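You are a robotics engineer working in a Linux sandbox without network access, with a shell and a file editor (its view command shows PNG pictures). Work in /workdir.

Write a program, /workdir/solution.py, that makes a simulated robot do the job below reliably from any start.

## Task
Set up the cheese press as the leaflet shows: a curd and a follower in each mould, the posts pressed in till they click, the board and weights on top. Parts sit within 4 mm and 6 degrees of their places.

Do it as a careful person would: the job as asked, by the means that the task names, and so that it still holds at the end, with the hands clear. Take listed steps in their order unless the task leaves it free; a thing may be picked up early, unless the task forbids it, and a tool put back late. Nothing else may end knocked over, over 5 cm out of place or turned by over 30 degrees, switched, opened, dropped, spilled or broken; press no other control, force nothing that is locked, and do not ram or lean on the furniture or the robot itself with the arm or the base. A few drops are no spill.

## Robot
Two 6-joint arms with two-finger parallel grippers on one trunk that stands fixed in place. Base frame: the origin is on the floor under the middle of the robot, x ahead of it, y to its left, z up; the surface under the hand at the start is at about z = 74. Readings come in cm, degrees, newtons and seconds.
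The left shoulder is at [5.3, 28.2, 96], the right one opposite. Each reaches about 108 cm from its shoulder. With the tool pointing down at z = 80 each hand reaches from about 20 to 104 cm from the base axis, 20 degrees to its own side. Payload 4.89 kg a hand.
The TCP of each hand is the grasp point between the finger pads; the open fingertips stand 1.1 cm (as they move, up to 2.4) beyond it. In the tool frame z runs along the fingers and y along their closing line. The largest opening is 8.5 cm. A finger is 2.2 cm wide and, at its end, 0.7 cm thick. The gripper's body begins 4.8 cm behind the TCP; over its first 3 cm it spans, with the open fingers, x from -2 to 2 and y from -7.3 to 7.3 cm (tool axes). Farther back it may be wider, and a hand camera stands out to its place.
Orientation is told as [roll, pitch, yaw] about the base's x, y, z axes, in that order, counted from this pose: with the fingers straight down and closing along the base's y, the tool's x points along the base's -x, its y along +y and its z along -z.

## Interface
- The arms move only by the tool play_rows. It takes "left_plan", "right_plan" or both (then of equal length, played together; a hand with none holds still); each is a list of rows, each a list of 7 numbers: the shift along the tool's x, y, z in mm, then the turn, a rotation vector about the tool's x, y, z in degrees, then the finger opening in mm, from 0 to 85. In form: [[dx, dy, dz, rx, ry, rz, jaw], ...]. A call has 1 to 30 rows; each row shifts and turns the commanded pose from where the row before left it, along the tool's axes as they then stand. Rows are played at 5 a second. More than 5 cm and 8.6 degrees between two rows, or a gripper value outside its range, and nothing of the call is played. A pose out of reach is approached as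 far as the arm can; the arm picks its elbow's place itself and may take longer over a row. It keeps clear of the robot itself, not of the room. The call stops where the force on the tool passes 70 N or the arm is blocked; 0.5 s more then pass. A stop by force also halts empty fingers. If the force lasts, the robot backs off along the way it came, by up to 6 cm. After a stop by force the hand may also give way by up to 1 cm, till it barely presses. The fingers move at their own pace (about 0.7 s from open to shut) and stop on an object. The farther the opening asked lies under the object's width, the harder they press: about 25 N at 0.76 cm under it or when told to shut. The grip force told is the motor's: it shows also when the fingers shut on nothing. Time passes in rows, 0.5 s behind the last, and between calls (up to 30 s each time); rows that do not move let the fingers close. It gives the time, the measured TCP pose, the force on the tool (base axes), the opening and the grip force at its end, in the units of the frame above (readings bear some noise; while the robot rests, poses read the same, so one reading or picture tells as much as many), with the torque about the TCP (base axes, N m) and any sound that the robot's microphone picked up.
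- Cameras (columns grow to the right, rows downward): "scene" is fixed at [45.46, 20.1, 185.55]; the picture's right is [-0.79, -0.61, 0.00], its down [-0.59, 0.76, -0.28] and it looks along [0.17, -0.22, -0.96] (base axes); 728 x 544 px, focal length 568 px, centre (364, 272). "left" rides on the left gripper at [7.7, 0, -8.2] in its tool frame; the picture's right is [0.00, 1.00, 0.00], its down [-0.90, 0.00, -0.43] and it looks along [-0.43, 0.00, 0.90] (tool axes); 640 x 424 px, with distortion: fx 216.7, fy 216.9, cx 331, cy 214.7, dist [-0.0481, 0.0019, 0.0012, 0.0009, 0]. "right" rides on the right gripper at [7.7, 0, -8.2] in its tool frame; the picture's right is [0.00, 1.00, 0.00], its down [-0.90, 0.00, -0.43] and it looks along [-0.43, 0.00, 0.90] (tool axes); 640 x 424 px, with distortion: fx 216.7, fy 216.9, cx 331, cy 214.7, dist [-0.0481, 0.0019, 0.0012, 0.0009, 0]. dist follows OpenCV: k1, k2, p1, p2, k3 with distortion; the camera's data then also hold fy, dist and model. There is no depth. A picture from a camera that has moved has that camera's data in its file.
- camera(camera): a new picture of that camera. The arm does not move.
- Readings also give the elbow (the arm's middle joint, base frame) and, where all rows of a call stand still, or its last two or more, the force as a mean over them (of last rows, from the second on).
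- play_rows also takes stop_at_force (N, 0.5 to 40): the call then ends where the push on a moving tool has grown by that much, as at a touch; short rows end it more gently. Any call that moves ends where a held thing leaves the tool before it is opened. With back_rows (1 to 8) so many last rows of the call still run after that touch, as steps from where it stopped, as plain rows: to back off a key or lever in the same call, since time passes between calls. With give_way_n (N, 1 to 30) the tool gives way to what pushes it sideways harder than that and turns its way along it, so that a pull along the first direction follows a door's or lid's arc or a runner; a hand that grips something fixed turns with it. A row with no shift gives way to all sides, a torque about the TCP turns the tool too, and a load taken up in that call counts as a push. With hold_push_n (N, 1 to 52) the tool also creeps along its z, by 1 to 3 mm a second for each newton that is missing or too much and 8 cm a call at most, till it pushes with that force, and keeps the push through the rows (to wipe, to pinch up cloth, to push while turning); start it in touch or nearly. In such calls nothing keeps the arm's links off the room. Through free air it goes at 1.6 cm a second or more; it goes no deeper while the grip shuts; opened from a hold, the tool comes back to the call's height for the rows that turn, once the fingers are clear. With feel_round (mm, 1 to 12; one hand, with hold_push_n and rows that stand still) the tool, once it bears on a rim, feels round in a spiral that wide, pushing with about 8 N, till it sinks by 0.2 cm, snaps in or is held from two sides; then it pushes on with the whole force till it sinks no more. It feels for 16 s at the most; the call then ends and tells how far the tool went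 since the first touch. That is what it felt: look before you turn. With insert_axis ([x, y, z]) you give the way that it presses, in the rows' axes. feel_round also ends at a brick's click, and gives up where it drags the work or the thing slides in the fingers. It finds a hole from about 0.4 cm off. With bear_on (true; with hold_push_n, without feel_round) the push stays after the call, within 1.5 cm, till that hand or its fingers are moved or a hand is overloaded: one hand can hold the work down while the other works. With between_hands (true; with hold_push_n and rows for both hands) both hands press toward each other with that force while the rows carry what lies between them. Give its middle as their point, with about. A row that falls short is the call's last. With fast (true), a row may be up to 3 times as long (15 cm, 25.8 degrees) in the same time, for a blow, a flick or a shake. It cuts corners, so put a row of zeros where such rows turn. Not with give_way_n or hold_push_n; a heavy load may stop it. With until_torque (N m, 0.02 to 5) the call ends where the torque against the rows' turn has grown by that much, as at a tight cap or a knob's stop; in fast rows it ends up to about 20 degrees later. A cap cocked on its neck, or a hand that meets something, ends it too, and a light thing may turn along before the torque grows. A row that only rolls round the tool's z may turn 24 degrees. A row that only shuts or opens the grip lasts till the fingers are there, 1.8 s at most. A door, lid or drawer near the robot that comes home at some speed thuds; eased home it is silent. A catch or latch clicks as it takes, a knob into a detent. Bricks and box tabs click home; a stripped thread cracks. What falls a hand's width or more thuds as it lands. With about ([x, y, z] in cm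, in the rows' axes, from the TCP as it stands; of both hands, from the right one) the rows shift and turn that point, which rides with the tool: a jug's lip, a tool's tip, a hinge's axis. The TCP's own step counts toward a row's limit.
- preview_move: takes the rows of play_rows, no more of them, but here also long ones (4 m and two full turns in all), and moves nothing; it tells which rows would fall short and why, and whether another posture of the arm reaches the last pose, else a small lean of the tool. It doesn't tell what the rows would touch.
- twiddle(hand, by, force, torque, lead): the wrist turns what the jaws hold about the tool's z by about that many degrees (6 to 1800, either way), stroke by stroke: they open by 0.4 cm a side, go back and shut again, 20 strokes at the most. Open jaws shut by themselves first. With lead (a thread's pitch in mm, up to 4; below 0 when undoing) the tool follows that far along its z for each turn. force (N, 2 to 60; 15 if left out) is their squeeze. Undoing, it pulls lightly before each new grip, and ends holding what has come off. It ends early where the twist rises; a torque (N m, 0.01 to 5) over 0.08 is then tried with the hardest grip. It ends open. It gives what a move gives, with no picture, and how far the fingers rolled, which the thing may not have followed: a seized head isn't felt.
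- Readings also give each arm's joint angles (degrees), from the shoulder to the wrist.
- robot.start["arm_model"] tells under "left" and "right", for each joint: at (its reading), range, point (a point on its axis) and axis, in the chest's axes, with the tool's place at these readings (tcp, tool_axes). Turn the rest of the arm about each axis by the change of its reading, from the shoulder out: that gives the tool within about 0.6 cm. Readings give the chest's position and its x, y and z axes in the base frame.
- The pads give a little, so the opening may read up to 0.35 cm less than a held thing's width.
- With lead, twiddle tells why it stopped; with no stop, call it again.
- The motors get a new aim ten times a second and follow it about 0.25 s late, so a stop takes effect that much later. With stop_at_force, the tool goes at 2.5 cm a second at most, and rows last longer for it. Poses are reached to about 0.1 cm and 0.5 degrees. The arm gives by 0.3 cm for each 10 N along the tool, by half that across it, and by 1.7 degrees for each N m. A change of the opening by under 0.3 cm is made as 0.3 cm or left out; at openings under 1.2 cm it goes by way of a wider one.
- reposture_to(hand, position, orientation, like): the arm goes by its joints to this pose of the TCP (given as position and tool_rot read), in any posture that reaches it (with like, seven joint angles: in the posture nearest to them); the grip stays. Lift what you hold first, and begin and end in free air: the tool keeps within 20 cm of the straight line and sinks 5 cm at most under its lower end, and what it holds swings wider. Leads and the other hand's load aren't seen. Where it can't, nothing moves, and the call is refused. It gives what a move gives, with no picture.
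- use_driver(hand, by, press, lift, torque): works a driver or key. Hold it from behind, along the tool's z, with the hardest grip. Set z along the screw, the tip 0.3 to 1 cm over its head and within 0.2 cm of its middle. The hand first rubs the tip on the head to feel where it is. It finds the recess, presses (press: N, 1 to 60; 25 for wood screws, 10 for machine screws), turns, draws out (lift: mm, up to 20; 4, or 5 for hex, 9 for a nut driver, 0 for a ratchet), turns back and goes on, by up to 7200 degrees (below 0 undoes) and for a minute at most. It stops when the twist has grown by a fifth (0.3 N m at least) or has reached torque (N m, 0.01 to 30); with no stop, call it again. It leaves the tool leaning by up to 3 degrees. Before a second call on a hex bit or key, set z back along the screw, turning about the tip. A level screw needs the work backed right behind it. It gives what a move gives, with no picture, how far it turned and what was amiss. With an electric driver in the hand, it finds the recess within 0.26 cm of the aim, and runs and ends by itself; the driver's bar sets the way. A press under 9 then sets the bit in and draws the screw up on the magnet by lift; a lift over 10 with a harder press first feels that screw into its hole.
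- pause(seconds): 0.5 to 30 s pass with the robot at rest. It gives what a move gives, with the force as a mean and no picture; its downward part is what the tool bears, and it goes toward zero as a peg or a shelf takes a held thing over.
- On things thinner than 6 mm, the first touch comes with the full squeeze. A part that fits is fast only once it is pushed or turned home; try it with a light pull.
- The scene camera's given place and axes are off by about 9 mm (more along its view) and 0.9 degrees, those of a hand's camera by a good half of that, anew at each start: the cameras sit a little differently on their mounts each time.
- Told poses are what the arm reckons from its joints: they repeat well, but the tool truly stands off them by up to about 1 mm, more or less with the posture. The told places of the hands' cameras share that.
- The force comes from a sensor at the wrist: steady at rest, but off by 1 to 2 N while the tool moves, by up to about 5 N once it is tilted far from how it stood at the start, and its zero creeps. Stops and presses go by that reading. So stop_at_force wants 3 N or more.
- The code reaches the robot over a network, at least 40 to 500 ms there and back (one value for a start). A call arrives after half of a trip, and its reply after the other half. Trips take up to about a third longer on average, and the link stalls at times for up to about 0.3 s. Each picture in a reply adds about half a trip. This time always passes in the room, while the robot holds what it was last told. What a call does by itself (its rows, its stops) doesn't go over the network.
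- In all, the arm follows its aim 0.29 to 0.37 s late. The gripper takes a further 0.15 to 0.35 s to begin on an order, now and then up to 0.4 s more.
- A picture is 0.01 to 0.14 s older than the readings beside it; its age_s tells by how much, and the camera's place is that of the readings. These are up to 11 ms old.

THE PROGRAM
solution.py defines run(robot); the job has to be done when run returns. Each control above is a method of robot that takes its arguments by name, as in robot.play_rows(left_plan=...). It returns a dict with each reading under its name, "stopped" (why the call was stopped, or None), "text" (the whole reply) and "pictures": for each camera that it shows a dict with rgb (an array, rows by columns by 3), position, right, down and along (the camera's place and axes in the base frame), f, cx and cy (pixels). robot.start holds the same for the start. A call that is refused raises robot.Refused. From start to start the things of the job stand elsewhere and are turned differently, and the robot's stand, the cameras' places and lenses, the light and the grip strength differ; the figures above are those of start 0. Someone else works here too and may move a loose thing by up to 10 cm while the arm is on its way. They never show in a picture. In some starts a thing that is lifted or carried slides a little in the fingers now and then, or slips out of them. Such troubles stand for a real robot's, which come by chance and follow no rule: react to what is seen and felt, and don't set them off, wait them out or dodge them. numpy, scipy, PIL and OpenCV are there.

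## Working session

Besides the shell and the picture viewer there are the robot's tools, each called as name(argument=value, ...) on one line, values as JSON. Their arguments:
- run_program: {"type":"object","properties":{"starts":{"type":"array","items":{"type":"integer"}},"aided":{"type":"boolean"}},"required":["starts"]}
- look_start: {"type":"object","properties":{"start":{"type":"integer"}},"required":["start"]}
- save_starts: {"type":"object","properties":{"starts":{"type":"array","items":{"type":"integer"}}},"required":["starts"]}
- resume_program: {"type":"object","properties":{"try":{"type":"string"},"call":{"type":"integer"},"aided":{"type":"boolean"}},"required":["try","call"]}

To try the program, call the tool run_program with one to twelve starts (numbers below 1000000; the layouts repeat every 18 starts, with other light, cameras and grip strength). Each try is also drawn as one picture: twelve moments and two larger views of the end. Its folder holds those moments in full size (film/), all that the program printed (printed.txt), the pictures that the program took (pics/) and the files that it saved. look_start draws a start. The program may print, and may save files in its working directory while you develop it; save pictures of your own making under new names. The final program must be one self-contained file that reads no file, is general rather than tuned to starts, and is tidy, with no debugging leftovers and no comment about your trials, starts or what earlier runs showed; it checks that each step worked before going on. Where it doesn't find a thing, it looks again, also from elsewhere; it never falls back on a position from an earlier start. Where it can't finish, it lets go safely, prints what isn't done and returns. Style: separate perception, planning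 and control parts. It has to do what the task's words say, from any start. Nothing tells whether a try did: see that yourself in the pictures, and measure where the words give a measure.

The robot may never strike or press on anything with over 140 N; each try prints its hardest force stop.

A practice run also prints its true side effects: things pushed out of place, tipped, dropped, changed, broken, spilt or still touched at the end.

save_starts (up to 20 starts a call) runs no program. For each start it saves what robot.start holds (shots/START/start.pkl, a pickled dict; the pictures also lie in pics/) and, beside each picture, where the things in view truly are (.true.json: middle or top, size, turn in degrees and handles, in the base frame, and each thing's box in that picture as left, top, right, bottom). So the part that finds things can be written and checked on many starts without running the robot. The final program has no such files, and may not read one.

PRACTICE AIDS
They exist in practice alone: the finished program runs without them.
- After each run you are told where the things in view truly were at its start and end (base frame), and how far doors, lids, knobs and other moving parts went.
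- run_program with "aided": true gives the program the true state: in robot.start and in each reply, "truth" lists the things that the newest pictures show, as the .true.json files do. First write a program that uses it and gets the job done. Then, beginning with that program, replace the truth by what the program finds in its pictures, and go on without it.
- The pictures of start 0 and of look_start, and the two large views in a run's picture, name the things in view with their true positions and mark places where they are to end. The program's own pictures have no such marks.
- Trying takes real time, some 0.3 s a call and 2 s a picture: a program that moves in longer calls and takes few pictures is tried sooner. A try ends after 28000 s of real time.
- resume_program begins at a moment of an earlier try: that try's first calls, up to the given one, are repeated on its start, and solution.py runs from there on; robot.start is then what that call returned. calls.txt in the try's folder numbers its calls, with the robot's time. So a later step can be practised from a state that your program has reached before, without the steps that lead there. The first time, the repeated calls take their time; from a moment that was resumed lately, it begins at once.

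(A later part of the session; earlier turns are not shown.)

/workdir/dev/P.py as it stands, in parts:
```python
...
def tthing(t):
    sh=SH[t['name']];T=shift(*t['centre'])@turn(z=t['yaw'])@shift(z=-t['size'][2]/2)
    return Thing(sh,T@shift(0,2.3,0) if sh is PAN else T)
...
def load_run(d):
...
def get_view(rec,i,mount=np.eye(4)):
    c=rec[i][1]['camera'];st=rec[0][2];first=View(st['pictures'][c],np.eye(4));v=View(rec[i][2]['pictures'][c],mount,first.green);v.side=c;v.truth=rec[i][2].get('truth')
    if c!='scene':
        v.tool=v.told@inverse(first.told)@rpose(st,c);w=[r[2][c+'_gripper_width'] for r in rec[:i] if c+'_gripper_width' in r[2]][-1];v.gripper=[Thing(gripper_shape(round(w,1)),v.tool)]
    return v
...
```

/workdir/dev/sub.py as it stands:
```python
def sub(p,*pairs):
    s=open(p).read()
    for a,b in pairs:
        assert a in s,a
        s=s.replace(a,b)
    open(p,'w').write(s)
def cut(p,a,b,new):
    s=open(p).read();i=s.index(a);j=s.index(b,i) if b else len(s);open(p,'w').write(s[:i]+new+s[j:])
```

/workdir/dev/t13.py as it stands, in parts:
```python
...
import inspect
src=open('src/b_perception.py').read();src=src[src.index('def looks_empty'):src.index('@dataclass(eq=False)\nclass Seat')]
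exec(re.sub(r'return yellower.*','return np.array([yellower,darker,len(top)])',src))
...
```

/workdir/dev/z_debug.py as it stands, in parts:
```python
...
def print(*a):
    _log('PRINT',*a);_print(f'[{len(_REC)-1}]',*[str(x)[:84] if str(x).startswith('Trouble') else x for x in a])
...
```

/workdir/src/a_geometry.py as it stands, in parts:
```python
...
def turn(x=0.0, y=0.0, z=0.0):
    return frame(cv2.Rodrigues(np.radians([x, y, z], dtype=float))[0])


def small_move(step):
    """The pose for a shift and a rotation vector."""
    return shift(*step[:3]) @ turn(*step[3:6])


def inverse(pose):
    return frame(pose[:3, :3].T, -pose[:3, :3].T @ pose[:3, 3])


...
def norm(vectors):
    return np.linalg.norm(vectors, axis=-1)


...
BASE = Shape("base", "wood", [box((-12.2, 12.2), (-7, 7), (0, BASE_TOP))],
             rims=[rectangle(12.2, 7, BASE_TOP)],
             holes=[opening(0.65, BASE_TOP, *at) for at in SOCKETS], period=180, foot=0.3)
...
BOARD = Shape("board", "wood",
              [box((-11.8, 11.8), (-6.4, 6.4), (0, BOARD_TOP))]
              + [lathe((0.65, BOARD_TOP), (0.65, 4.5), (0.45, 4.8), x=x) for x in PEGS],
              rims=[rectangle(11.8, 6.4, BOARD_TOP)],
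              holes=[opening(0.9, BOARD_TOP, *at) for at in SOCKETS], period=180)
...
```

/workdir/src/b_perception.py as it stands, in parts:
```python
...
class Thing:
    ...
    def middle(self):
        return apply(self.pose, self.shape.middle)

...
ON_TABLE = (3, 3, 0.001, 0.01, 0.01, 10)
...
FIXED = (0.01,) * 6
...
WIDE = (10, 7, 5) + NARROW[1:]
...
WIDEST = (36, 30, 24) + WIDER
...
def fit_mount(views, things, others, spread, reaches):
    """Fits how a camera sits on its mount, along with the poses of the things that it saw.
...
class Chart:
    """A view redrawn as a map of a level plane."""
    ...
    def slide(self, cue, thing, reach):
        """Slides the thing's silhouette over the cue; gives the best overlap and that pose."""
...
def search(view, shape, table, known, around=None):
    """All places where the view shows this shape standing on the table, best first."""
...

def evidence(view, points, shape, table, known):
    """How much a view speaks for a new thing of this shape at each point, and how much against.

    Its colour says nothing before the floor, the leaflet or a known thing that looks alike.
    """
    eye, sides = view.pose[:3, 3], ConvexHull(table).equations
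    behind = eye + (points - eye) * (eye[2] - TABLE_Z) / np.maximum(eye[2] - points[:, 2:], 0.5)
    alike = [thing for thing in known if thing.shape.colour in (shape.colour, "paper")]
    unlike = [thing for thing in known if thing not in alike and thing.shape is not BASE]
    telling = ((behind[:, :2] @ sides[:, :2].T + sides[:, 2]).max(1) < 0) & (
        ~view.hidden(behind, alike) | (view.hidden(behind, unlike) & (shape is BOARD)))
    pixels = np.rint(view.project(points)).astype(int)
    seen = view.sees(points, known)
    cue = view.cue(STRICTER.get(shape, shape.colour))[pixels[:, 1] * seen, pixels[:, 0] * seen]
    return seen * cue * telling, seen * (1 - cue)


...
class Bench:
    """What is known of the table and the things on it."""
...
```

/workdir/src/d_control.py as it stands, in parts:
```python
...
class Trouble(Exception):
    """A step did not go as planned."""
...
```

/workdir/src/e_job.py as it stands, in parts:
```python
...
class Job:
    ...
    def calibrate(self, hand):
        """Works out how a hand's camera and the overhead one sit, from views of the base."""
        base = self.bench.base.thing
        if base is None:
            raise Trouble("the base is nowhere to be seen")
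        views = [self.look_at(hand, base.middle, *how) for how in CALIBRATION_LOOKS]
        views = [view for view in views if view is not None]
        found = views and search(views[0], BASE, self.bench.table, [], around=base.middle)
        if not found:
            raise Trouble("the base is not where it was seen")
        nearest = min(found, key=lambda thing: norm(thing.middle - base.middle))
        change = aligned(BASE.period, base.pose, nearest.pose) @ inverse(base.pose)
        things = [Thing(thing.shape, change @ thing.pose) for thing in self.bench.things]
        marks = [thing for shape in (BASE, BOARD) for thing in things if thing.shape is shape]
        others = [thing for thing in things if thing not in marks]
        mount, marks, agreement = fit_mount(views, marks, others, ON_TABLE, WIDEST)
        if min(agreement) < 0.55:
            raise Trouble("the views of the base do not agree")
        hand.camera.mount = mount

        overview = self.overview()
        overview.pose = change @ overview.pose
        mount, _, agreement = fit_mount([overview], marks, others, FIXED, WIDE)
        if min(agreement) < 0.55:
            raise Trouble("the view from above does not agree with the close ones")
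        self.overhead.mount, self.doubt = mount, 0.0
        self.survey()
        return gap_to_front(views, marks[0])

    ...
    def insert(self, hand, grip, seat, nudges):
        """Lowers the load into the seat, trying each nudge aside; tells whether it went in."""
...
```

View /workdir/pics/a.png

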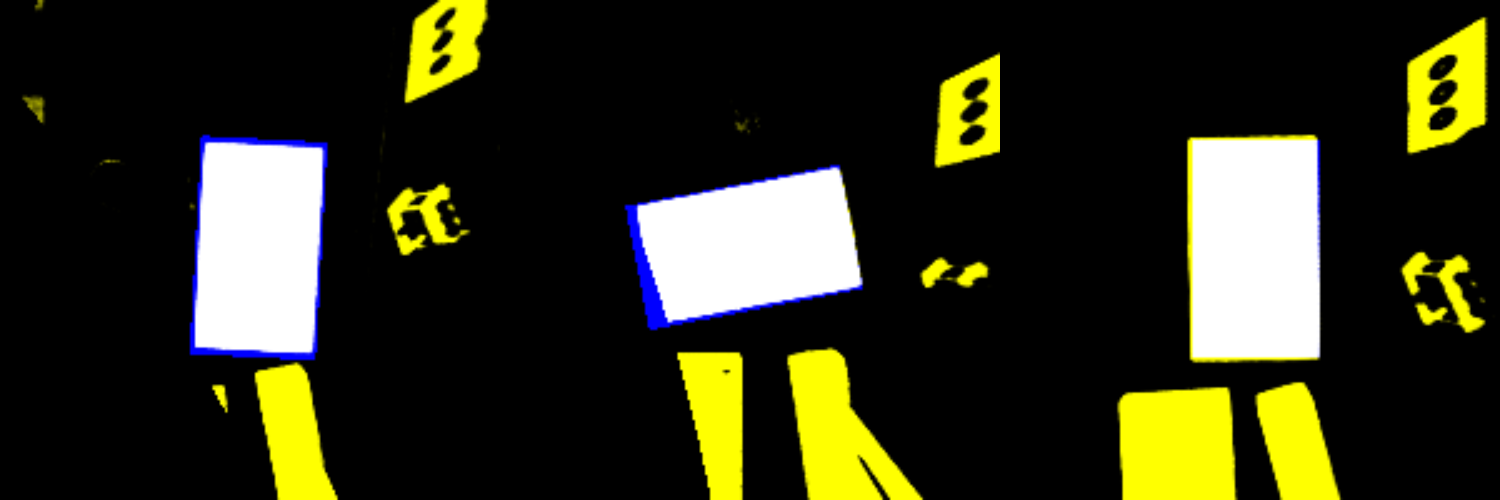

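```bash
cd /workdir; python - <<'E'
import sys;sys.path.insert(0,'dev')
from sub import *
sub('src/b_perception.py',('def evidence(view','''def find_by_outline(view, thing, reach=12):
    """Where near its place a large thing's silhouette fits best. A rough camera pose will do."""
    room = reach + thing.shape.radius + 3
    chart = Chart(view, thing.middle[:2] - room, thing.middle[:2] + room, thing.middle[2])
    cue = chart.cue(thing.shape.colour) - 0.3 * chart.cue("table")
    overlap, pose = max((chart.slide(cue, Thing(thing.shape, thing.pose @ turn(z=angle)), reach)
                         for angle in range(-60, 61, 2)), key=lambda slid: slid[0])
    return Thing(thing.shape, pose, overlap)


def evidence(view'''))
cut('src/e_job.py','        found = views and search(','        things = [Thing(thing.shape, change','''        found = views and find_by_outline(views[0], base)
        if not found or found.match < 0.4:
            raise Trouble("the base is not where it was seen")
        change = found.pose @ inverse(base.pose)
''')
E
cat > dev/t29.py <<'E'
exec(open('dev/P.py').read())
runs={}
for f in sorted(glob.glob('runs/0*/log.txt')):
    r=f.split('/')[1]
    if r>='009' and len(open(f).read())>9000:runs[r.split('_')[1]]=r
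g=np.random.default_rng(1);W=[]
for run in list(runs.values())[int(sys.argv[1])::2]:
    rec=load_run(run);c=[i for i,r in enumerate(rec) if r[0]=='camera'];b=Bench(get_view(rec,c[0]));base=b.base.thing
    for k in(1,8):
        if any(rec[i][1]['camera']=='scene' for i in c[k:k+5]):continue
        for n in range(3):
            views=[get_view(rec,i) for i in c[k:k+5]];d=small_move(g.normal(0,[.35,.35,.7,.4,.4,.4])*(n>0))
            for v in views:v.pose=v.told=v.told@d
            f=find_by_outline(views[0],base);ch=f.pose@inverse(base.pose);things=[Thing(t.shape,ch@t.pose) for t in b.things]
            marks=[t for s in(BASE,BOARD) for t in things if t.shape is s];others=[t for t in things if t not in marks]
            m,marks,ag=fit_mount(views,marks,others,ON_TABLE,WIDEST);T=[tthing(t) for t in views[0].truth if t['name']=='cheese press base'][0]
            o=get_view(rec,c[k+5]);o.pose=ch@o.pose;a2=fit_mount([o],marks,others,FIXED,WIDE)[2][0]
            e=norm((marks[0].middle-T.middle)[:2]);W.append((f.match,min(ag),a2,e))
            if min(ag)<.9 or e>.2 or a2<.85:print(run,k,n,np.array(W[-1]),m[:3,3],flush=True)
print(len(W),np.percentile(W,[0,5,50,100],axis=0))
E
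(timeout 570 python dev/t29.py 0 > /tmp/a.txt 2>&1 & timeout 570 python dev/t29.py 1 > /tmp/b.txt 2>&1; wait); cat /tmp/a.txt /tmp/b.txt
```

```text
012_start1 8 2 [0.8  0.06 0.93 1.19] [ 0.07 -0.46  1.25]
010_start9 8 0 [1.01 0.76 0.93 0.04] [-0.11  0.25  0.47]
010_start9 8 1 [0.82 0.77 0.93 0.04] [-0.06  0.24  1.47]
010_start9 8 2 [1.09 0.75 0.93 0.04] [-0.07  0.01 -0.38]
012_start3 1 2 [0.78 0.18 0.77 0.76] [-0.51 -0.24  1.81]
012_start3 8 0 [0.79 0.71 0.76 0.1 ] [-0.27  0.    1.61]
012_start3 8 1 [0.77 0.7  0.75 0.11] [-0.13 -0.11  1.74]
012_start3 8 2 [0.78 0.62 0.64 0.09] [-0.34  0.41  2.37]
84 [[0.77 0.06 0.64 0.01]
 [0.79 0.71 0.87 0.02]
 [1.01 0.99 0.94 0.07]
 [1.15 1.   0.99 1.19]]
011_start14 8 1 [1.1  0.1  0.92 1.36] [0.64 0.37 0.05]
012_start2 1 2 [0.85 0.63 0.59 0.15] [-0.11 -0.19  1.45]
021_start4 1 2 [0.94 1.   0.48 0.01] [-0.58  0.53  1.08]
017_start11 1 1 [0.74 0.95 0.44 0.07] [-0.3  -0.05  1.33]
021_start5 1 0 [0.92 0.39 0.53 0.07] [-0.21 -0.12  1.04]
021_start5 1 1 [0.83 0.39 0.52 0.13] [ 0.04 -0.11  2.02]
021_start5 1 2 [1.   0.39 0.31 0.07] [-0.55  0.82  1.02]
022_start101 8 2 [0.77 0.73 0.71 0.12] [-0.42 -0.35  2.1 ]
022_start103 8 2 [0.78 0.57 0.59 0.05] [-0.63 -0.67  1.12]
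022_start105 1 0 [1.04 0.89 1.   0.16] [ 0.35 -0.11  0.13]
022_start105 1 1 [1.04 0.89 1.   0.16] [ 0.67 -0.04  0.2 ]
022_start105 1 2 [0.97 0.89 1.   0.16] [ 0.12 -0.38  0.2 ]
87 [[0.73 0.1  0.31 0.01]
 [0.78 0.59 0.55 0.02]
 [1.03 0.98 0.92 0.09]
 [1.14 1.   1.   1.36]]
```

```bash
cd /workdir; ./lq 022_start104 195 275 "open_to\|rise/\|insert/move" | tail -42 | cut -c1-135; ./lq 022_start104 373 425 "open_to\|rise/\|insert/move" | head -22 | cut -c1-135
```

```text
[227] l pick/travel 20 [90.51,15.96,96.3] [0.1,-30.0,19.0] F [1.6,0.2,1.0] w 3.44 0.0 
[228] observe post m0.98 at [91.21 16.11 83.15] t0.0 ERR [0.01 0.01 0.05] tilt 0
[228] pick left cost 2.8 lean 30 30 yaw 19 -8 grip 1.6
[229] l pick/travel 3 [90.62,15.94,96.37] [0.1,-30.0,19.0] F [1.7,-0.1,0.9] w 3.44 0.1 
[230] l pick/feel_down/feel_along 12 [90.64,15.91,90.56] [0.1,-30.1,19.0] F [1.6,0.0,1.3] w 3.44 0.0 
[231] observe post m0.94 at [91.25 16.08 83.15] t0.0 ERR [0.05 -0.02 0.05] tilt 0
[232] l adjust/move_to 2 [90.64,15.91,90.55] [0.1,-30.1,19.0] F [1.5,0.0,1.3] w 3.44 0.0 
[235] l put/travel 13 [93.54,-0.99,96.98] [-0.2,-30.1,-8.4] F [0.8,0.6,0.1] w 1.6 41.4 
[236] held post m0.88 at [94.11 -1.1 89.56] t0.2 ERR [0.01 -0. -0.04] tilt 0 shift [0.06 0.05 -0.01] rot [-0.1 0.11 0.]
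[237] l adjust/move_to 2 [93.63,-0.94,96.96] [-0.2,-30.1,-8.4] F [0.5,0.7,0.3] w 1.6 41.2 
[238] l line_up/feel_down/feel_along 8 [93.65,-0.93,93.02] [-0.2,-30.1,-8.4] F [1.0,0.3,0.6] w 1.6 41.8 
[239] held post m0.89 at [94.22 -1.07 85.6] t0.2 ERR [-0.08 0.03 -0.] tilt 0 shift [0.03 -0. 0.] rot [0.07 -0.02 -0.]
[240] l adjust/move_to 2 [93.58,-1.06,93.04] [-0.2,-30.1,-8.4] F [0.9,0.2,0.7] w 1.6 41.9 
[241] l sink_to/feel_down/feel_along 8 [93.58,-1.04,91.08] [-0.2,-30.2,-8.4] F [1.2,-0.4,1.7] w 1.6 42.2 STOP
[243] l check/travel 5 [93.59,-1.04,96.72] [-0.2,-30.2,-8.4] F [0.4,0.2,0.4] w 3.04 0.1 
[244] inspect post m0.99 at [94.28 -1.2 83.55] t0.0 ERR [0.08 0. -0.15] tilt 0
[245] l press_home/travel 2 [93.59,-1.04,96.72] [-0.2,-30.2,-8.4] F [0.3,0.3,0.4] w 3.04 0.0 
[247] l press_home/travel 4 [93.93,-1.16,96.78] [-0.2,-29.8,-14.7] F [0.5,0.1,0.7] w 0.0 33.9 
[248] l press_home/feel_down/feel_along 11 [93.98,-1.14,94.32] [-0.2,-29.8,-14.7] F [0.7,0.5,1.9] w 0.0 34.2 STOP
[249] l fill/press_home/press 16 [93.93,-1.16,94.28] [-0.2,-29.8,-14.7] F [0.4,0.5,0.7] w 0.0 34.1 heard: snap
[250] choose left cost 4.1 lean 45 45 yaw 19 -23 grip 1.6
[250] choose left cost 3.9 lean 45 45 yaw -11 -23 grip 1.6
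[251] l pick/travel 4 [93.96,-1.16,96.78] [-0.2,-29.8,-14.7] F [0.2,0.0,0.2] w 0.0 33.1 
[253] l pick/travel 10 [89.55,26.45,96.18] [0.2,-45.1,-11.0] F [0.6,-0.2,0.8] w 3.39 0.0 
[254] observe post m1.00 at [90.52 26.04 83.15] t0.0 ERR [0.02 -0.06 0.05] tilt 0
[254] pick left cost 4.3 lean 45 45 yaw -55 -38 grip 1.6
[255] l pick/travel 9 [90.01,26.81,96.14] [0.2,-44.9,-55.8] F [-0.9,-0.1,-0.7] w 3.39 0.0 
[256] l pick/feel_down/feel_along 12 [90.02,26.84,90.38] [0.2,-44.9,-55.7] F [-0.9,0.2,-0.7] w 3.39 0.0 
[257] observe post m0.97 at [90.68 25.82 83.15] t0.0 ERR [0.18 -0.28 0.05] tilt 0
[258] l adjust/move_to 2 [90.16,26.61,90.39] [0.2,-44.9,-55.8] F [-0.7,0.5,-0.5] w 3.39 0.1 
[261] l put/travel 29 [86.85,-21.06,96.93] [0.1,-45.2,-38.1] F [0.2,0.2,-0.1] w 1.57 41.8 
[262] held post m0.88 at [87.63 -21.72 89.66] t0.4 ERR [0.23 -0.22 -0.04] tilt 0 shift [0.02 0.02 0.01] rot [0.04 -0.03 -0.]
[263] l adjust/move_to 2 [86.86,-20.98,96.91] [0.1,-45.2,-38.1] F [-0.3,0.1,-0.5] w 1.57 41.9 
[264] l line_up/feel_down/feel_along 9 [86.86,-20.96,92.86] [0.1,-45.2,-38.1] F [0.0,0.1,-0.3] w 1.57 42.2 
[265] held post m0.88 at [87.58 -21.63 85.59] t0.3 ERR [0.18 -0.23 -0.01] tilt 0 shift [0. 0.02 0.] rot [-0.17 -0.01 0.]
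[266] l adjust/move_to 2 [86.86,-20.95,92.86] [0.1,-45.2,-38.1] F [-0.1,0.0,-0.2] w 1.57 41.5 
[267] l sink_to/feel_down/feel_along 8 [86.74,-20.99,92.28] [0.1,-45.2,-38.2] F [0.5,-0.3,0.9] w 1.57 42.3 STOP
[268] l sink_to/feel_down/feel_along 6 [86.72,-20.98,92.28] [0.1,-45.3,-38.2] F [0.4,-0.1,1.0] w 1.57 41.5 STOP
[271] l gauge/move_to 4 [86.38,-22.44,94.85] [0.1,-45.1,-38.1] F [0.1,0.2,-0.6] w 1.57 41.7 
[272] l gauge/feel_down/feel_along 18 [86.31,-22.43,92.3] [0.3,-45.4,-38.3] F [-0.2,-0.2,0.8] w 1.57 42.2 STOP
[274] held post m0.85 at [87.04 -23.1 85.78] t0.4 ERR [0.24 -0.2 -0.02] tilt 0 shift [0. -0. 0.] rot [0.06 0. -0.]
[275] l adjust/move_to 4 [86.87,-20.92,93.1] [-0.2,-45.0,-37.9] F [-0.4,-0.2,-0.4] w 1.57 41.7 
[373] PRINT Trouble: the post does not go into its place.
[395] choose left cost 4.1 lean 45 45 yaw 20 -23 grip 1.6
[395] choose left cost 3.9 lean 45 45 yaw -10 -23 grip 1.6
[397] l pick/travel 10 [89.6,26.35,96.26] [-0.3,-45.1,-9.5] F [1.0,0.1,0.6] w 3.39 0.1 
[398] observe post m1.00 at [90.53 26.18 83.15] t0.0 ERR [0.03 -0.02 0.05] tilt 0
[398] pick left cost 4.0 lean 45 45 yaw -36 -38 grip 1.6
[399] l pick/travel 7 [89.78,26.7,96.13] [0.3,-44.9,-35.7] F [0.2,-0.1,-0.2] w 3.39 0.1 
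[400] l pick/feel_down/feel_along 12 [89.77,26.7,90.33] [0.3,-44.9,-35.6] F [0.2,0.3,-0.1] w 3.39 0.1 
[401] observe post m0.97 at [90.77 25.99 83.15] t0.0 ERR [0.27 -0.21 0.05] tilt 0
[402] l adjust/move_to 2 [89.99,26.64,90.44] [0.3,-44.9,-35.6] F [0.3,-0.2,-0.4] w 3.39 0.2 
[405] l put/travel 29 [87.05,-20.97,97.0] [0.3,-45.1,-37.7] F [0.1,0.1,-0.5] w 1.57 41.6 
[406] held post m0.85 at [87.9 -21.69 89.73] t0.5 ERR [0.3 -0.29 0.03] tilt 1 shift [-0.06 0.02 0.03] rot [0.28 -0.18 -0.]
[407] l adjust/move_to 2 [86.79,-21.02,96.99] [0.7,-44.7,-38.5] F [0.3,0.3,-0.4] w 1.57 41.8 
[408] l line_up/feel_down/feel_along 9 [86.8,-21.02,92.86] [0.7,-44.7,-38.5] F [-0.2,0.0,-0.4] w 1.57 41.5 
[409] held post m0.87 at [87.6 -21.68 85.56] t0.1 ERR [0.2 -0.18 0.06] tilt 0 shift [0.03 0.01 -0.] rot [-0.03 0.02 0.]
[410] l adjust/move_to 2 [86.8,-21.02,92.85] [0.7,-44.7,-38.5] F [-0.2,0.1,-0.3] w 1.6 41.9 
[411] l sink_to/feel_down/feel_along 8 [86.78,-21.03,92.36] [0.7,-44.8,-38.5] F [0.2,0.1,0.7] w 1.6 41.9 STOP
[412] l sink_to/feel_down/feel_along 7 [86.75,-21.02,92.36] [0.7,-44.8,-38.5] F [0.0,0.2,0.7] w 1.6 41.4 STOP
[415] l gauge/move_to 4 [86.38,-22.43,94.87] [0.7,-44.7,-38.5] F [-0.1,0.4,-0.8] w 1.57 41.9 
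[416] l gauge/feel_down/feel_along 18 [86.37,-22.41,92.35] [0.7,-44.8,-38.5] F [0.2,-0.1,0.9] w 1.57 41.6 STOP
[418] held post m0.93 at [87.15 -23.06 85.78] t0.1 ERR [0.15 -0.16 -0.02] tilt 1 shift [0.04 -0. 0.03] rot [0.08 -0.11 -0.]
[419] l adjust/move_to 4 [86.81,-21.07,93.12] [0.7,-44.7,-38.5] F [0.0,0.3,-0.4] w 1.57 42.0 
```

```bash
cd /workdir; cat > dev/t30.py <<'E'
import glob,re,sys,numpy as np
np.set_printoptions(precision=2,suppress=True)
for f in sorted(glob.glob('runs/0*/log.txt')):
    run=f.split('/')[1]
    if run<sys.argv[1]:continue
    E={'l':[],'r':[]}
    for l in open(f):
        m=re.match(r'\[\d+\]\s+([lr]) (\S+) \d+ t \S+ \[(.*?)\] \[(.*?)\]',l)
        if m:side,who,yaw=m[1],m[2],np.radians(float(m[4].split(',')[2]))
        m=re.search(r'(locate < observe|locate_held < aim) (post|mould|weight|follower) m0.[89].*ERR \[(.*?)\] tilt [01]\b',l)
        if m and ('feel' in who or 'held' in m[1]):
            e=np.array(m[3].split(),float);E[side].append([e[0]*np.cos(yaw)+e[1]*np.sin(yaw),-e[0]*np.sin(yaw)+e[1]*np.cos(yaw)])
    if E['l'] and E['r']:print(run[4:].replace('start',''),*[np.median(E[s],0) for s in 'lr'],end=' | ')
E
python dev/t30.py 012; echo; W=330 ./lg 022_start104 0 28 "park\|rise\|search\|open_to" | grep "fit_mount\|look_at" | sed 's/ < calibrate//; s/ at \[[^]]*\] h[-0-9.]* t[0-9.]*//g; s/ tilt 0//g; s/ F .*//'
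```

```text
1 [ 0.03 -0.04] [0.03 0.06] | 2 [ 0.04 -0.05] [-0.05  0.01] | 3 [ 0.01 -0.02] [ 0.04 -0.02] | 4 [ 0.01 -0.01] [ 0.05 -0.02] | 10 [0.12 0.07] [0.01 0.04] | 11 [ 0.   -0.03] [ 0.05 -0.06] | 12 [ 0.01 -0.08] [-0.01 -0.12] | 5 [ 0.02 -0.04] [0.07 0.09] | 7 [ 0.   -0.06] [0.06 0.01] | 8 [0.03 0.05] [-0.01 -0.09] | 0 [-0.04  0.01] [ 0.01 -0.03] | 11 [ 0.05 -0.08] [ 0.05 -0.05] | 12 [-0.03 -0.09] [-0.01 -0.14] | 13 [ 0.04 -0.06] [0.09 0.  ] | 17 [-0.03  0.01] [-0.01  0.1 ] | 16 [-0.04 -0.05] [ 0.03 -0.02] | 17 [-0.01  0.03] [-0.02  0.08] | 4 [-0.03 -0.03] [ 0.07 -0.04] | 5 [ 0.02 -0.05] [0.06 0.09] | 6 [ 0.08 -0.06] [0.06 0.08] | 100 [0.06 0.03] [0.04 0.03] | 101 [-0.02 -0.03] [-0.   -0.09] | 102 [ 0.   -0.11] [ 0.05 -0.03] | 103 [-0.01 -0.06] [0.06 0.02] | 104 [ 0.27 -0.03] [0.04 0.04] | 105 [0.   0.14] [ 0.07 -0.11] | 106 [ 0.03 -0.01] [0.03 0.07] | 107 [ 0.07 -0.03] [0.01 0.05] | 109 [ 0.06 -0.02] [ 0.09 -0.01] | 111 [ 0.04 -0.02] [ 0.08 -0.04] | 
[4] l look_at/travel 22 t 17.1 [78.21,-6.77,93.1] [0.1,-0.1,-25.2]
[6] l look_at/travel 14 t 21.8 [84.32,-3.06,84.34] [0.3,-0.1,54.7]
[8] l look_at/travel 15 t 26.6 [90.49,-12.49,89.22] [-0.4,-30.3,-24.7]
[10] l look_at/travel 15 t 31.5 [77.49,-12.78,85.51] [-0.2,-0.1,-105.3]
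[12] l look_at/travel 14 t 36.1 [75.94,-5.65,85.62] [0.4,9.8,-25.1]
[13] fit_mount [-0.24 0.31 -0.89] [-0.03 -0.45 -0.47] agree [1. 1. 1. 1. 1.] base m0.00 ERR [-0.05 -0.06 -0.] dyaw 179.8 | board m0.00 ERR [-0.07 0.02 0.] dyaw -0.3
[15] fit_mount [0.37 -0.71 0.63] [0.88 0.19 -0.87] agree [0.95] base m0.00 ERR [-0.05 -0.06 -0.] dyaw 179.8 | board m0.00 ERR [-0.07 0.02 0.] dyaw -0.3
[17] r look_at/travel 21 t 52.8 [87.82,-11.88,93.23] [0.0,0.2,11.3]
[19] r look_at/travel 14 t 57.5 [88.83,-5.88,84.33] [-0.1,0.2,91.4]
[21] r look_at/travel 15 t 62.3 [93.39,-10.89,89.21] [0.1,-30.3,11.3]
[23] r look_at/travel 15 t 67.2 [92.92,-17.06,84.33] [-0.2,-0.4,-68.8]
[25] r look_at/travel 14 t 71.9 [85.49,-12.58,84.03] [0.1,10.0,11.4]
[26] fit_mount [0.13 0.1 -0.44] [0.09 -0.12 -0.06] agree [1. 1. 1. 1. 1.] base m0.00 ERR [-0.01 0. -0.] dyaw 179.9 | board m0.00 ERR [-0.05 0.06 -0.] dyaw -0.3
[28] fit_mount [0.36 -0.72 0.67] [0.91 0.17 -0.91] agree [0.95] base m0.00 ERR [-0.01 0. -0.] dyaw 179.9 | board m0.00 ERR [-0.05 0.06 0.] dyaw -0.3
```

```bash
cd /workdir && wc -l src/*.py && cat src/e_job.py
```

```text
  231 src/a_geometry.py
  934 src/b_perception.py
  394 src/c_planning.py
  153 src/d_control.py
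  388 src/e_job.py
 2100 total
# =============================================================================
# The job
# =============================================================================

CALIBRATION_LOOKS = [(26, 0, 0), (17, 80, 0), (17, 0, 30), (17, -80, 0), (15, 0, -10)]
CLOSE_LOOKS = [(17, 0, 25), (17, 50, 0), (17, -50, 0)]
TOUR = [(0.15, 0.3), (0.15, 0.8), (0.38, 0.8), (0.38, 0.3),
        (0.62, 0.3), (0.62, 0.8), (0.85, 0.8), (0.85, 0.3)]
TOUR_CHANGES = [(0.0, 34), (0.09, 42), (-0.09, 37)]
NUDGES = [np.zeros((1, 3)), np.zeros((1, 3)), circle(0.15, 0, count=6), circle(0.32, 0, count=10)]
ATTEMPTS = 9


class Job:
    def __init__(self, robot):
        self.overhead = Camera(robot, "scene")
        self.hands = {hand.arm: hand for hand in (Hand(robot, "left"), Hand(robot, "right"))}
        self.bench = None
        self.doubt = 2.5        # how far off the map may be; 0 once the cameras are calibrated
        self.vain_tours = 0     # how many surveys in a row have left something missing
        self.done = []          # the seats that are finished

    # ---- moving about ----

    def terrain(self):
        return Terrain(self.bench.things if self.bench else [], self.doubt)

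    def tools(self):
        return {arm: hand.pose for arm, hand in self.hands.items()}

    def nearest_hand(self, point):
        return min(self.hands.values(), key=lambda hand: norm(hand.arm.shoulder - point))

    def travel(self, hand, goal, opening=None):
        """Brings a hand over everything to the goal, or as near above it as there is room."""
        for other in self.hands.values():
            if other is not hand and goal is not hand.arm.home:
                self.park(other)
        width = round(max(hand.width, opening or 0), 1)
        path = plan_path(hand.arm, self.terrain(), hand.pose, goal, width, hand.load)
        if path is None:
            raise Trouble(f"there is no free way for the {hand.side} arm")
        if opening is not None and opening != hand.opening:
            hand.follow([path.pop(0)])
            hand.open_to(opening)
        hand.follow(path, pace=3.0 if hand.load else 4.5)

    def park(self, hand):
        if norm(hand.pose[:3, 3] - hand.arm.home[:3, 3]) > 3:
            self.travel(hand, hand.arm.home)

    def look_at(self, hand, target, *how):
        pose = plan_look(hand.arm, self.terrain(), target, *how)
        if pose is None:
            return None
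        self.travel(hand, pose, opening=8.5)
        return hand.look()

    # ---- finding things ----

    def overview(self):
        for hand in self.hands.values():
            self.park(hand)
        return self.overhead.look()

    def look_around(self):
        """Views of the whole table by the hands' cameras, from elsewhere after a vain tour."""
        low, high = self.bench.table.min(0), self.bench.table.max(0)
        aside, height = TOUR_CHANGES[self.vain_tours % len(TOUR_CHANGES)]
        if self.doubt or BOARD in self.bench.missing():     # it may be lying on top of the posts
            height += 7
        for across, ahead in TOUR:
            target = np.append(low + (high - low) * (ahead, across + aside), TABLE_Z)
            view = self.look_at(self.nearest_hand(target), target, height)
            if view is not None:
                yield view

    def survey(self):
        """Brings the map up to date from above, then has the hands look for what is missing."""
        view = self.overview()
        if self.bench is None or not self.bench.seats:
            self.bench = Bench(view)
            if self.bench.missing():
                for view in self.look_around():
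                    self.bench.add_standing(view)
        else:
            self.bench.drop_gone(view)
            self.bench.follow_base(view)
            views = [view, *self.look_around()]
            self.bench.review(views)
            for thing in self.bench.loose(*STOCK):
                if thing.fallen:
                    self.study(thing, nearest_views(views, thing.middle))
        self.vain_tours = self.vain_tours + 1 if self.bench.missing() else 0

    def study(self, thing, views):
        """Makes sure from close by how a fallen thing lies."""
        hand = self.nearest_hand(thing.middle)
        close = filter(None, (self.look_at(hand, thing.middle, *how) for how in CLOSE_LOOKS))
        found = right_way_round([*views, *close], thing, self.bench.things)
        thing.pose = found.pose
        if found.refuted:
            self.bench.things.remove(thing)

    def calibrate(self, hand):
        """Works out how a hand's camera and the overhead one sit, from views of the base."""
        base = self.bench.base.thing
        if base is None:
            raise Trouble("the base is nowhere to be seen")
        views = [self.look_at(hand, base.middle, *how) for how in CALIBRATION_LOOKS]
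        views = [view for view in views if view is not None]
        found = views and find_by_outline(views[0], base)
        if not found or found.match < 0.4:
            raise Trouble("the base is not where it was seen")
        change = found.pose @ inverse(base.pose)
        things = [Thing(thing.shape, change @ thing.pose) for thing in self.bench.things]
        marks = [thing for shape in (BASE, BOARD) for thing in things if thing.shape is shape]
        others = [thing for thing in things if thing not in marks]
        mount, marks, agreement = fit_mount(views, marks, others, ON_TABLE, WIDEST)
        if min(agreement) < 0.55:
            raise Trouble("the views of the base do not agree")
        hand.camera.mount = mount

        overview = self.overview()
        overview.pose = change @ overview.pose
        mount, _, agreement = fit_mount([overview], marks, others, FIXED, WIDE)
        if min(agreement) < 0.55:
            raise Trouble("the view from above does not agree with the close ones")
        self.overhead.mount, self.doubt = mount, 0.0
        self.survey()
        return gap_to_front(views, marks[0])

    # ---- the steps for one part ----

    def choose(self, seat):
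        """A part for a seat, a fallen one first, and where it goes: there, or to a better place."""
        parts = self.bench.loose(seat.shape)
        if not parts or (seat.shape in self.bench.missing() and self.vain_tours < 3):
            raise Trouble(f"a {seat.shape.name} is nowhere to be seen")
        standing = [part for part in parts if not part.fallen]
        for group in [[part] for part in parts if part.fallen] + [standing]:
            terrains = {part: Terrain(without(part, self.bench.things)) for part in group}
            plans = [plan_transfer(self.tools(), part, seat.pose, terrain)
                     for part, terrain in terrains.items()]
            if any(plans):
                return min(filter(None, plans), key=lambda plan: plan.cost), seat
            for part, terrain in terrains.items():
                spots = self.bench.free_spots(self.overview(), part)
                spot = plan_relay(self.tools(), part, seat.pose, terrain, spots)
                if spot is not None:
                    return plan_transfer(self.tools(), part, spot, terrain), Seat(seat.shape, spot)
            if any(map(self.shove, group)):
                raise Trouble(f"a {seat.shape.name} was hemmed in and had to be pushed free")
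        raise Trouble(f"no {seat.shape.name} can be brought to its place")

    def shove(self, thing):
        """Pushes a thing along the table to where it can be taken; tells if there was a way."""
        plan = plan_shove(self.tools(), thing, without(thing, self.bench.things), self.bench.table)
        if plan is None:
            return False
        hand, (_, start, way) = self.hands[plan[0]], plan
        self.travel(hand, start, opening=0.0)
        if not hand.feel_down(start[2, 3], 5, step=0.5):
            hand.feel_along(way, 8, step=0.5)
            thing.pose = shift(*(hand.pose - start)[:2, 3]) @ thing.pose
        self.travel(hand, hand.pose)
        return True

    def observe(self, hand, thing, least_match):
        """Looks at a loose thing from close by; tells how far it is from where it was thought."""
        view, before = hand.look(), thing.middle
        found = locate([view], thing, self.bench.things)
        if found.match < least_match:
            self.bench.things.remove(thing)
            raise Trouble(f"the {thing.shape.name} is not where it was seen")
        thing.pose = found.pose
        for gone in self.bench.drop_gone(view):
            raise Trouble(f"a {gone.shape.name} has left its place")
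        return norm(thing.middle - before)

    def pick(self, plan, seat):
        """Takes the plan's thing, following it if it is moved; gives the plan as carried out."""
        thing, name = plan.thing, plan.thing.shape.name
        for _ in range(4):
            hand = self.hands[plan.arm]
            self.travel(hand, plan.pick, plan.grip.approach)
            self.observe(hand, thing, 0.45)
            terrain = Terrain(without(thing, self.bench.things))
            plan = plan_transfer({plan.arm: hand.pose}, thing, seat.pose, terrain)
            if plan is None:
                break
            hold = inverse(thing.pose) @ plan.pick
            self.travel(hand, plan.pick, plan.grip.approach)
            blocked = hand.feel_down(plan.pick[2, 3], 5, step=0.5)
            if self.observe(hand, thing, 0.25) > 0.4:
                continue
            if blocked and hand.pose[2, 3] > plan.pick[2, 3] + 0.4:
                break
            spun = aligned(thing.shape.period, hand.pose @ inverse(hold), thing.pose)
            hand.adjust(spun @ hold, np.zeros(3))
            if not hand.grasp(thing, plan.grip):
                hand.open_to(plan.grip.approach)
                break
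            self.bench.things.remove(thing)
            thing.pose = spun
            return replace(plan, pick=hand.pose)
        thing.misses += (hand.pose[:3, 1],)
        raise Trouble(f"the {name} could not be taken")

    def aim(self, hand, seat):
        """The tool's pose that puts the load in the seat, from a picture that shows both."""
        if hand.load is None:
            raise Trouble(f"the {seat.shape.name} has slipped out of the fingers")
        view = hand.look()
        pads = shift(z=fingertip(hand.width) - 0.9)
        hand.load = locate_held(view, hand.load, pads, self.bench.things)
        if hand.load.refuted:
            raise Trouble(f"the {seat.shape.name} has shifted in the fingers")
        held = Thing(seat.shape, view.tool @ hand.load.pose)
        if seat.support is not None and not self.bench.refit(view, seat, [held]):
            raise Trouble("the press is not where it was")
        return aligned(seat.shape.period, held.pose, seat.pose) @ inverse(hand.load.pose)

    def line_up(self, hand, seat):
        """Brings the load just over its guides; gives the tool's pose for the seated load."""
        for _ in range(5):
            goal = self.aim(hand, seat)
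            hover = goal[2, 3] + seat.entry + 0.5
            high = hand.pose[2, 3] > hover + 0.4
            above = shift(z=max(hand.pose[2, 3], hover) - goal[2, 3]) @ goal
            if hand.adjust(above, hand.load.pose[:3, 3]) and not high:
                break
            if high and hand.feel_down(hover, 6, step=0.5):
                hand.rise(1)
                break
        return goal

    def gauge(self, hand, seat):
        """Learns how far a post has slid in the fingers by setting it on the wood by its socket."""
        outward = seat.pose[:2, 3] - self.bench.base.thing.middle[:2]
        hand.rise(2)
        hand.move_to(shift(*1.5 * outward / norm(outward)) @ hand.pose)
        surface = seat.pose[2, 3] + TENON + hand.pose[2, 3] - (hand.pose @ hand.load.pose)[2, 3]
        if hand.feel_down(surface - 1.0, 4, step=0.2) and hand.load is not None:
            slide = shift(z=surface - hand.pose[2, 3])
            hand.load.pose = inverse(hand.pose) @ slide @ hand.pose @ hand.load.pose
        hand.rise(0.8)

    def insert(self, hand, grip, seat, nudges):
        """Lowers the load into the seat, trying each nudge aside; tells whether it went in."""
        goal = self.line_up(hand, seat)
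        start, height = hand.pose, goal[2, 3]
        if seat.shape is CURD:      # the fingers don't fit into a mould, so it slides the rest
            height = raised_clear(self.terrain(), goal, [grip.width], 6.0)[2, 3]
        for nudge in nudges:
            hand.move_to(shift(*nudge) @ start)
            if seat.shape is CURD:
                inside = not hand.feel_down(height, 4) or hand.pose[2, 3] < height + 0.6
            else:
                inside = hand.sink_to(height)
            if seat.shape is PAN and seat.support:      # on a rail it just swivels in the fingers
                hand.rub(0.25)
            if inside or seat.shape is PAN or not seat.entry:
                return True
            hand.rise(start[2, 3] - hand.pose[2, 3])
        return False

    def put(self, plan, seat):
        """Carries the load to the seat and lets go of it there."""
        hand, load = self.hands[plan.arm], plan.load
        hand.rise(2, pace=0.6)
        seated = aligned(seat.shape.period, plan.place @ load.pose, seat.pose)
        self.travel(hand, shift(z=seat.entry + 1.5) @ seated @ inverse(load.pose))
        for nudges in NUDGES:
            if self.insert(hand, plan.grip, seat, nudges):
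                hand.open_to(plan.grip.release)
                return
            if seat.shape is POST:
                self.gauge(hand, seat)
        raise Trouble(f"the {seat.shape.name} does not go into its place")

    def check(self, hand, seat):
        """Lifts the hand off a part that it has set down, and looks whether that sits right."""
        others, thing = list(self.bench.things), Thing(seat.shape, seat.pose)
        self.bench.things.append(thing)
        self.travel(hand, hand.pose)
        view = hand.look()
        if seat.support is not None:
            self.bench.refit(view, seat, [thing])
        found, right = seat.inspect([view], others)
        self.bench.things = others + [found] if found else others
        if not right:
            raise Trouble(f"the {seat.shape.name} does not sit right")
        seat.thing = found

    def press_home(self, post):
        """Presses a post down with shut fingertips till it clicks."""
        plan = plan_press(self.tools(), post, self.bench.things)
        if plan is None:
            raise Trouble("the top of a post is out of reach")
        hand, top = self.hands[plan[0]], plan[1]
        self.travel(hand, top, opening=0.0)
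        for force in (50, 60):
            if hand.feel_down(top[2, 3] - 0.6, 5) and not hand.clicked:
                hand.press(force)
            hand.rise(1)
            if hand.clicked:
                return
        raise Trouble("a post did not click")

    def fill(self, seat):
        """Brings a part to the seat, by way of a place on the table if need be."""
        for _ in range(3):
            if seat.thing is not None:
                break
            plan, target = self.choose(seat)
            plan = self.pick(plan, target)
            hand = self.hands[plan.arm]
            try:
                self.put(plan, target)
            finally:
                if hand.load is not None:
                    racked = seat.shape is POST and not plan.thing.fallen
                    origin = Seat(seat.shape, plan.thing.pose, TENON * racked)
                    self.put(replace(plan, place=plan.pick), origin)
                    self.bench.things.append(plan.thing)
            self.check(hand, target)
        if seat.thing is None:
            raise Trouble(f"the {seat.shape.name} cannot be brought to its place")
        if seat.shape is POST and not any(hand.clicked for hand in self.hands.values()):
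            self.press_home(seat.thing)
        for hand in self.hands.values():
            hand.clicked = False
        self.done.append(seat)

    # ---- the whole ----

    def let_go(self):
        """Sets down whatever the hands still hold, and lifts them clear."""
        for hand in self.hands.values():
            if hand.gripping:
                hand.feel_down(TABLE_Z + 2, 5)
                hand.open_to(min(hand.width + 1.5, 8.5))
            if hand.pose[2, 3] < hand.arm.home[2, 3] - 6:
                hand.rise(5)

    def insist(self, step, *arguments):
        """Runs a step; after any trouble it takes a fresh look at the table and tries again."""
        for attempt in range(ATTEMPTS):
            try:
                if attempt:
                    self.let_go()
                    self.survey()
                return step(*arguments)
            except Trouble as trouble:
                print(f"Trouble: {trouble}.")
        raise Trouble("a step failed too often")

    def build(self):
        self.insist(self.survey)
        for hand in self.hands.values():
            base_pose = self.insist(self.calibrate, hand)
        self.bench.base.thing.pose = base_pose
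        self.bench.seats = press_seats(self.bench.base)
        for seat in self.bench.seats:
            self.insist(self.fill, seat)

    def withdraw(self):
        self.let_go()
        for hand in self.hands.values():
            self.park(hand)

    def report(self):
        seats = self.bench.seats if self.bench else []
        left = [seat.shape.name for seat in seats if seat not in self.done]
        if seats and not left:
            return "The cheese press is set up."
        return f"Not done: {', '.join(left) or 'any part of the press'}."


def run(robot):
    job = Job(robot)
    for stage in (job.build, job.withdraw):
        try:
            stage()
        except Trouble as trouble:
            print(f"Stopped: {trouble}.")
    print(job.report())
```

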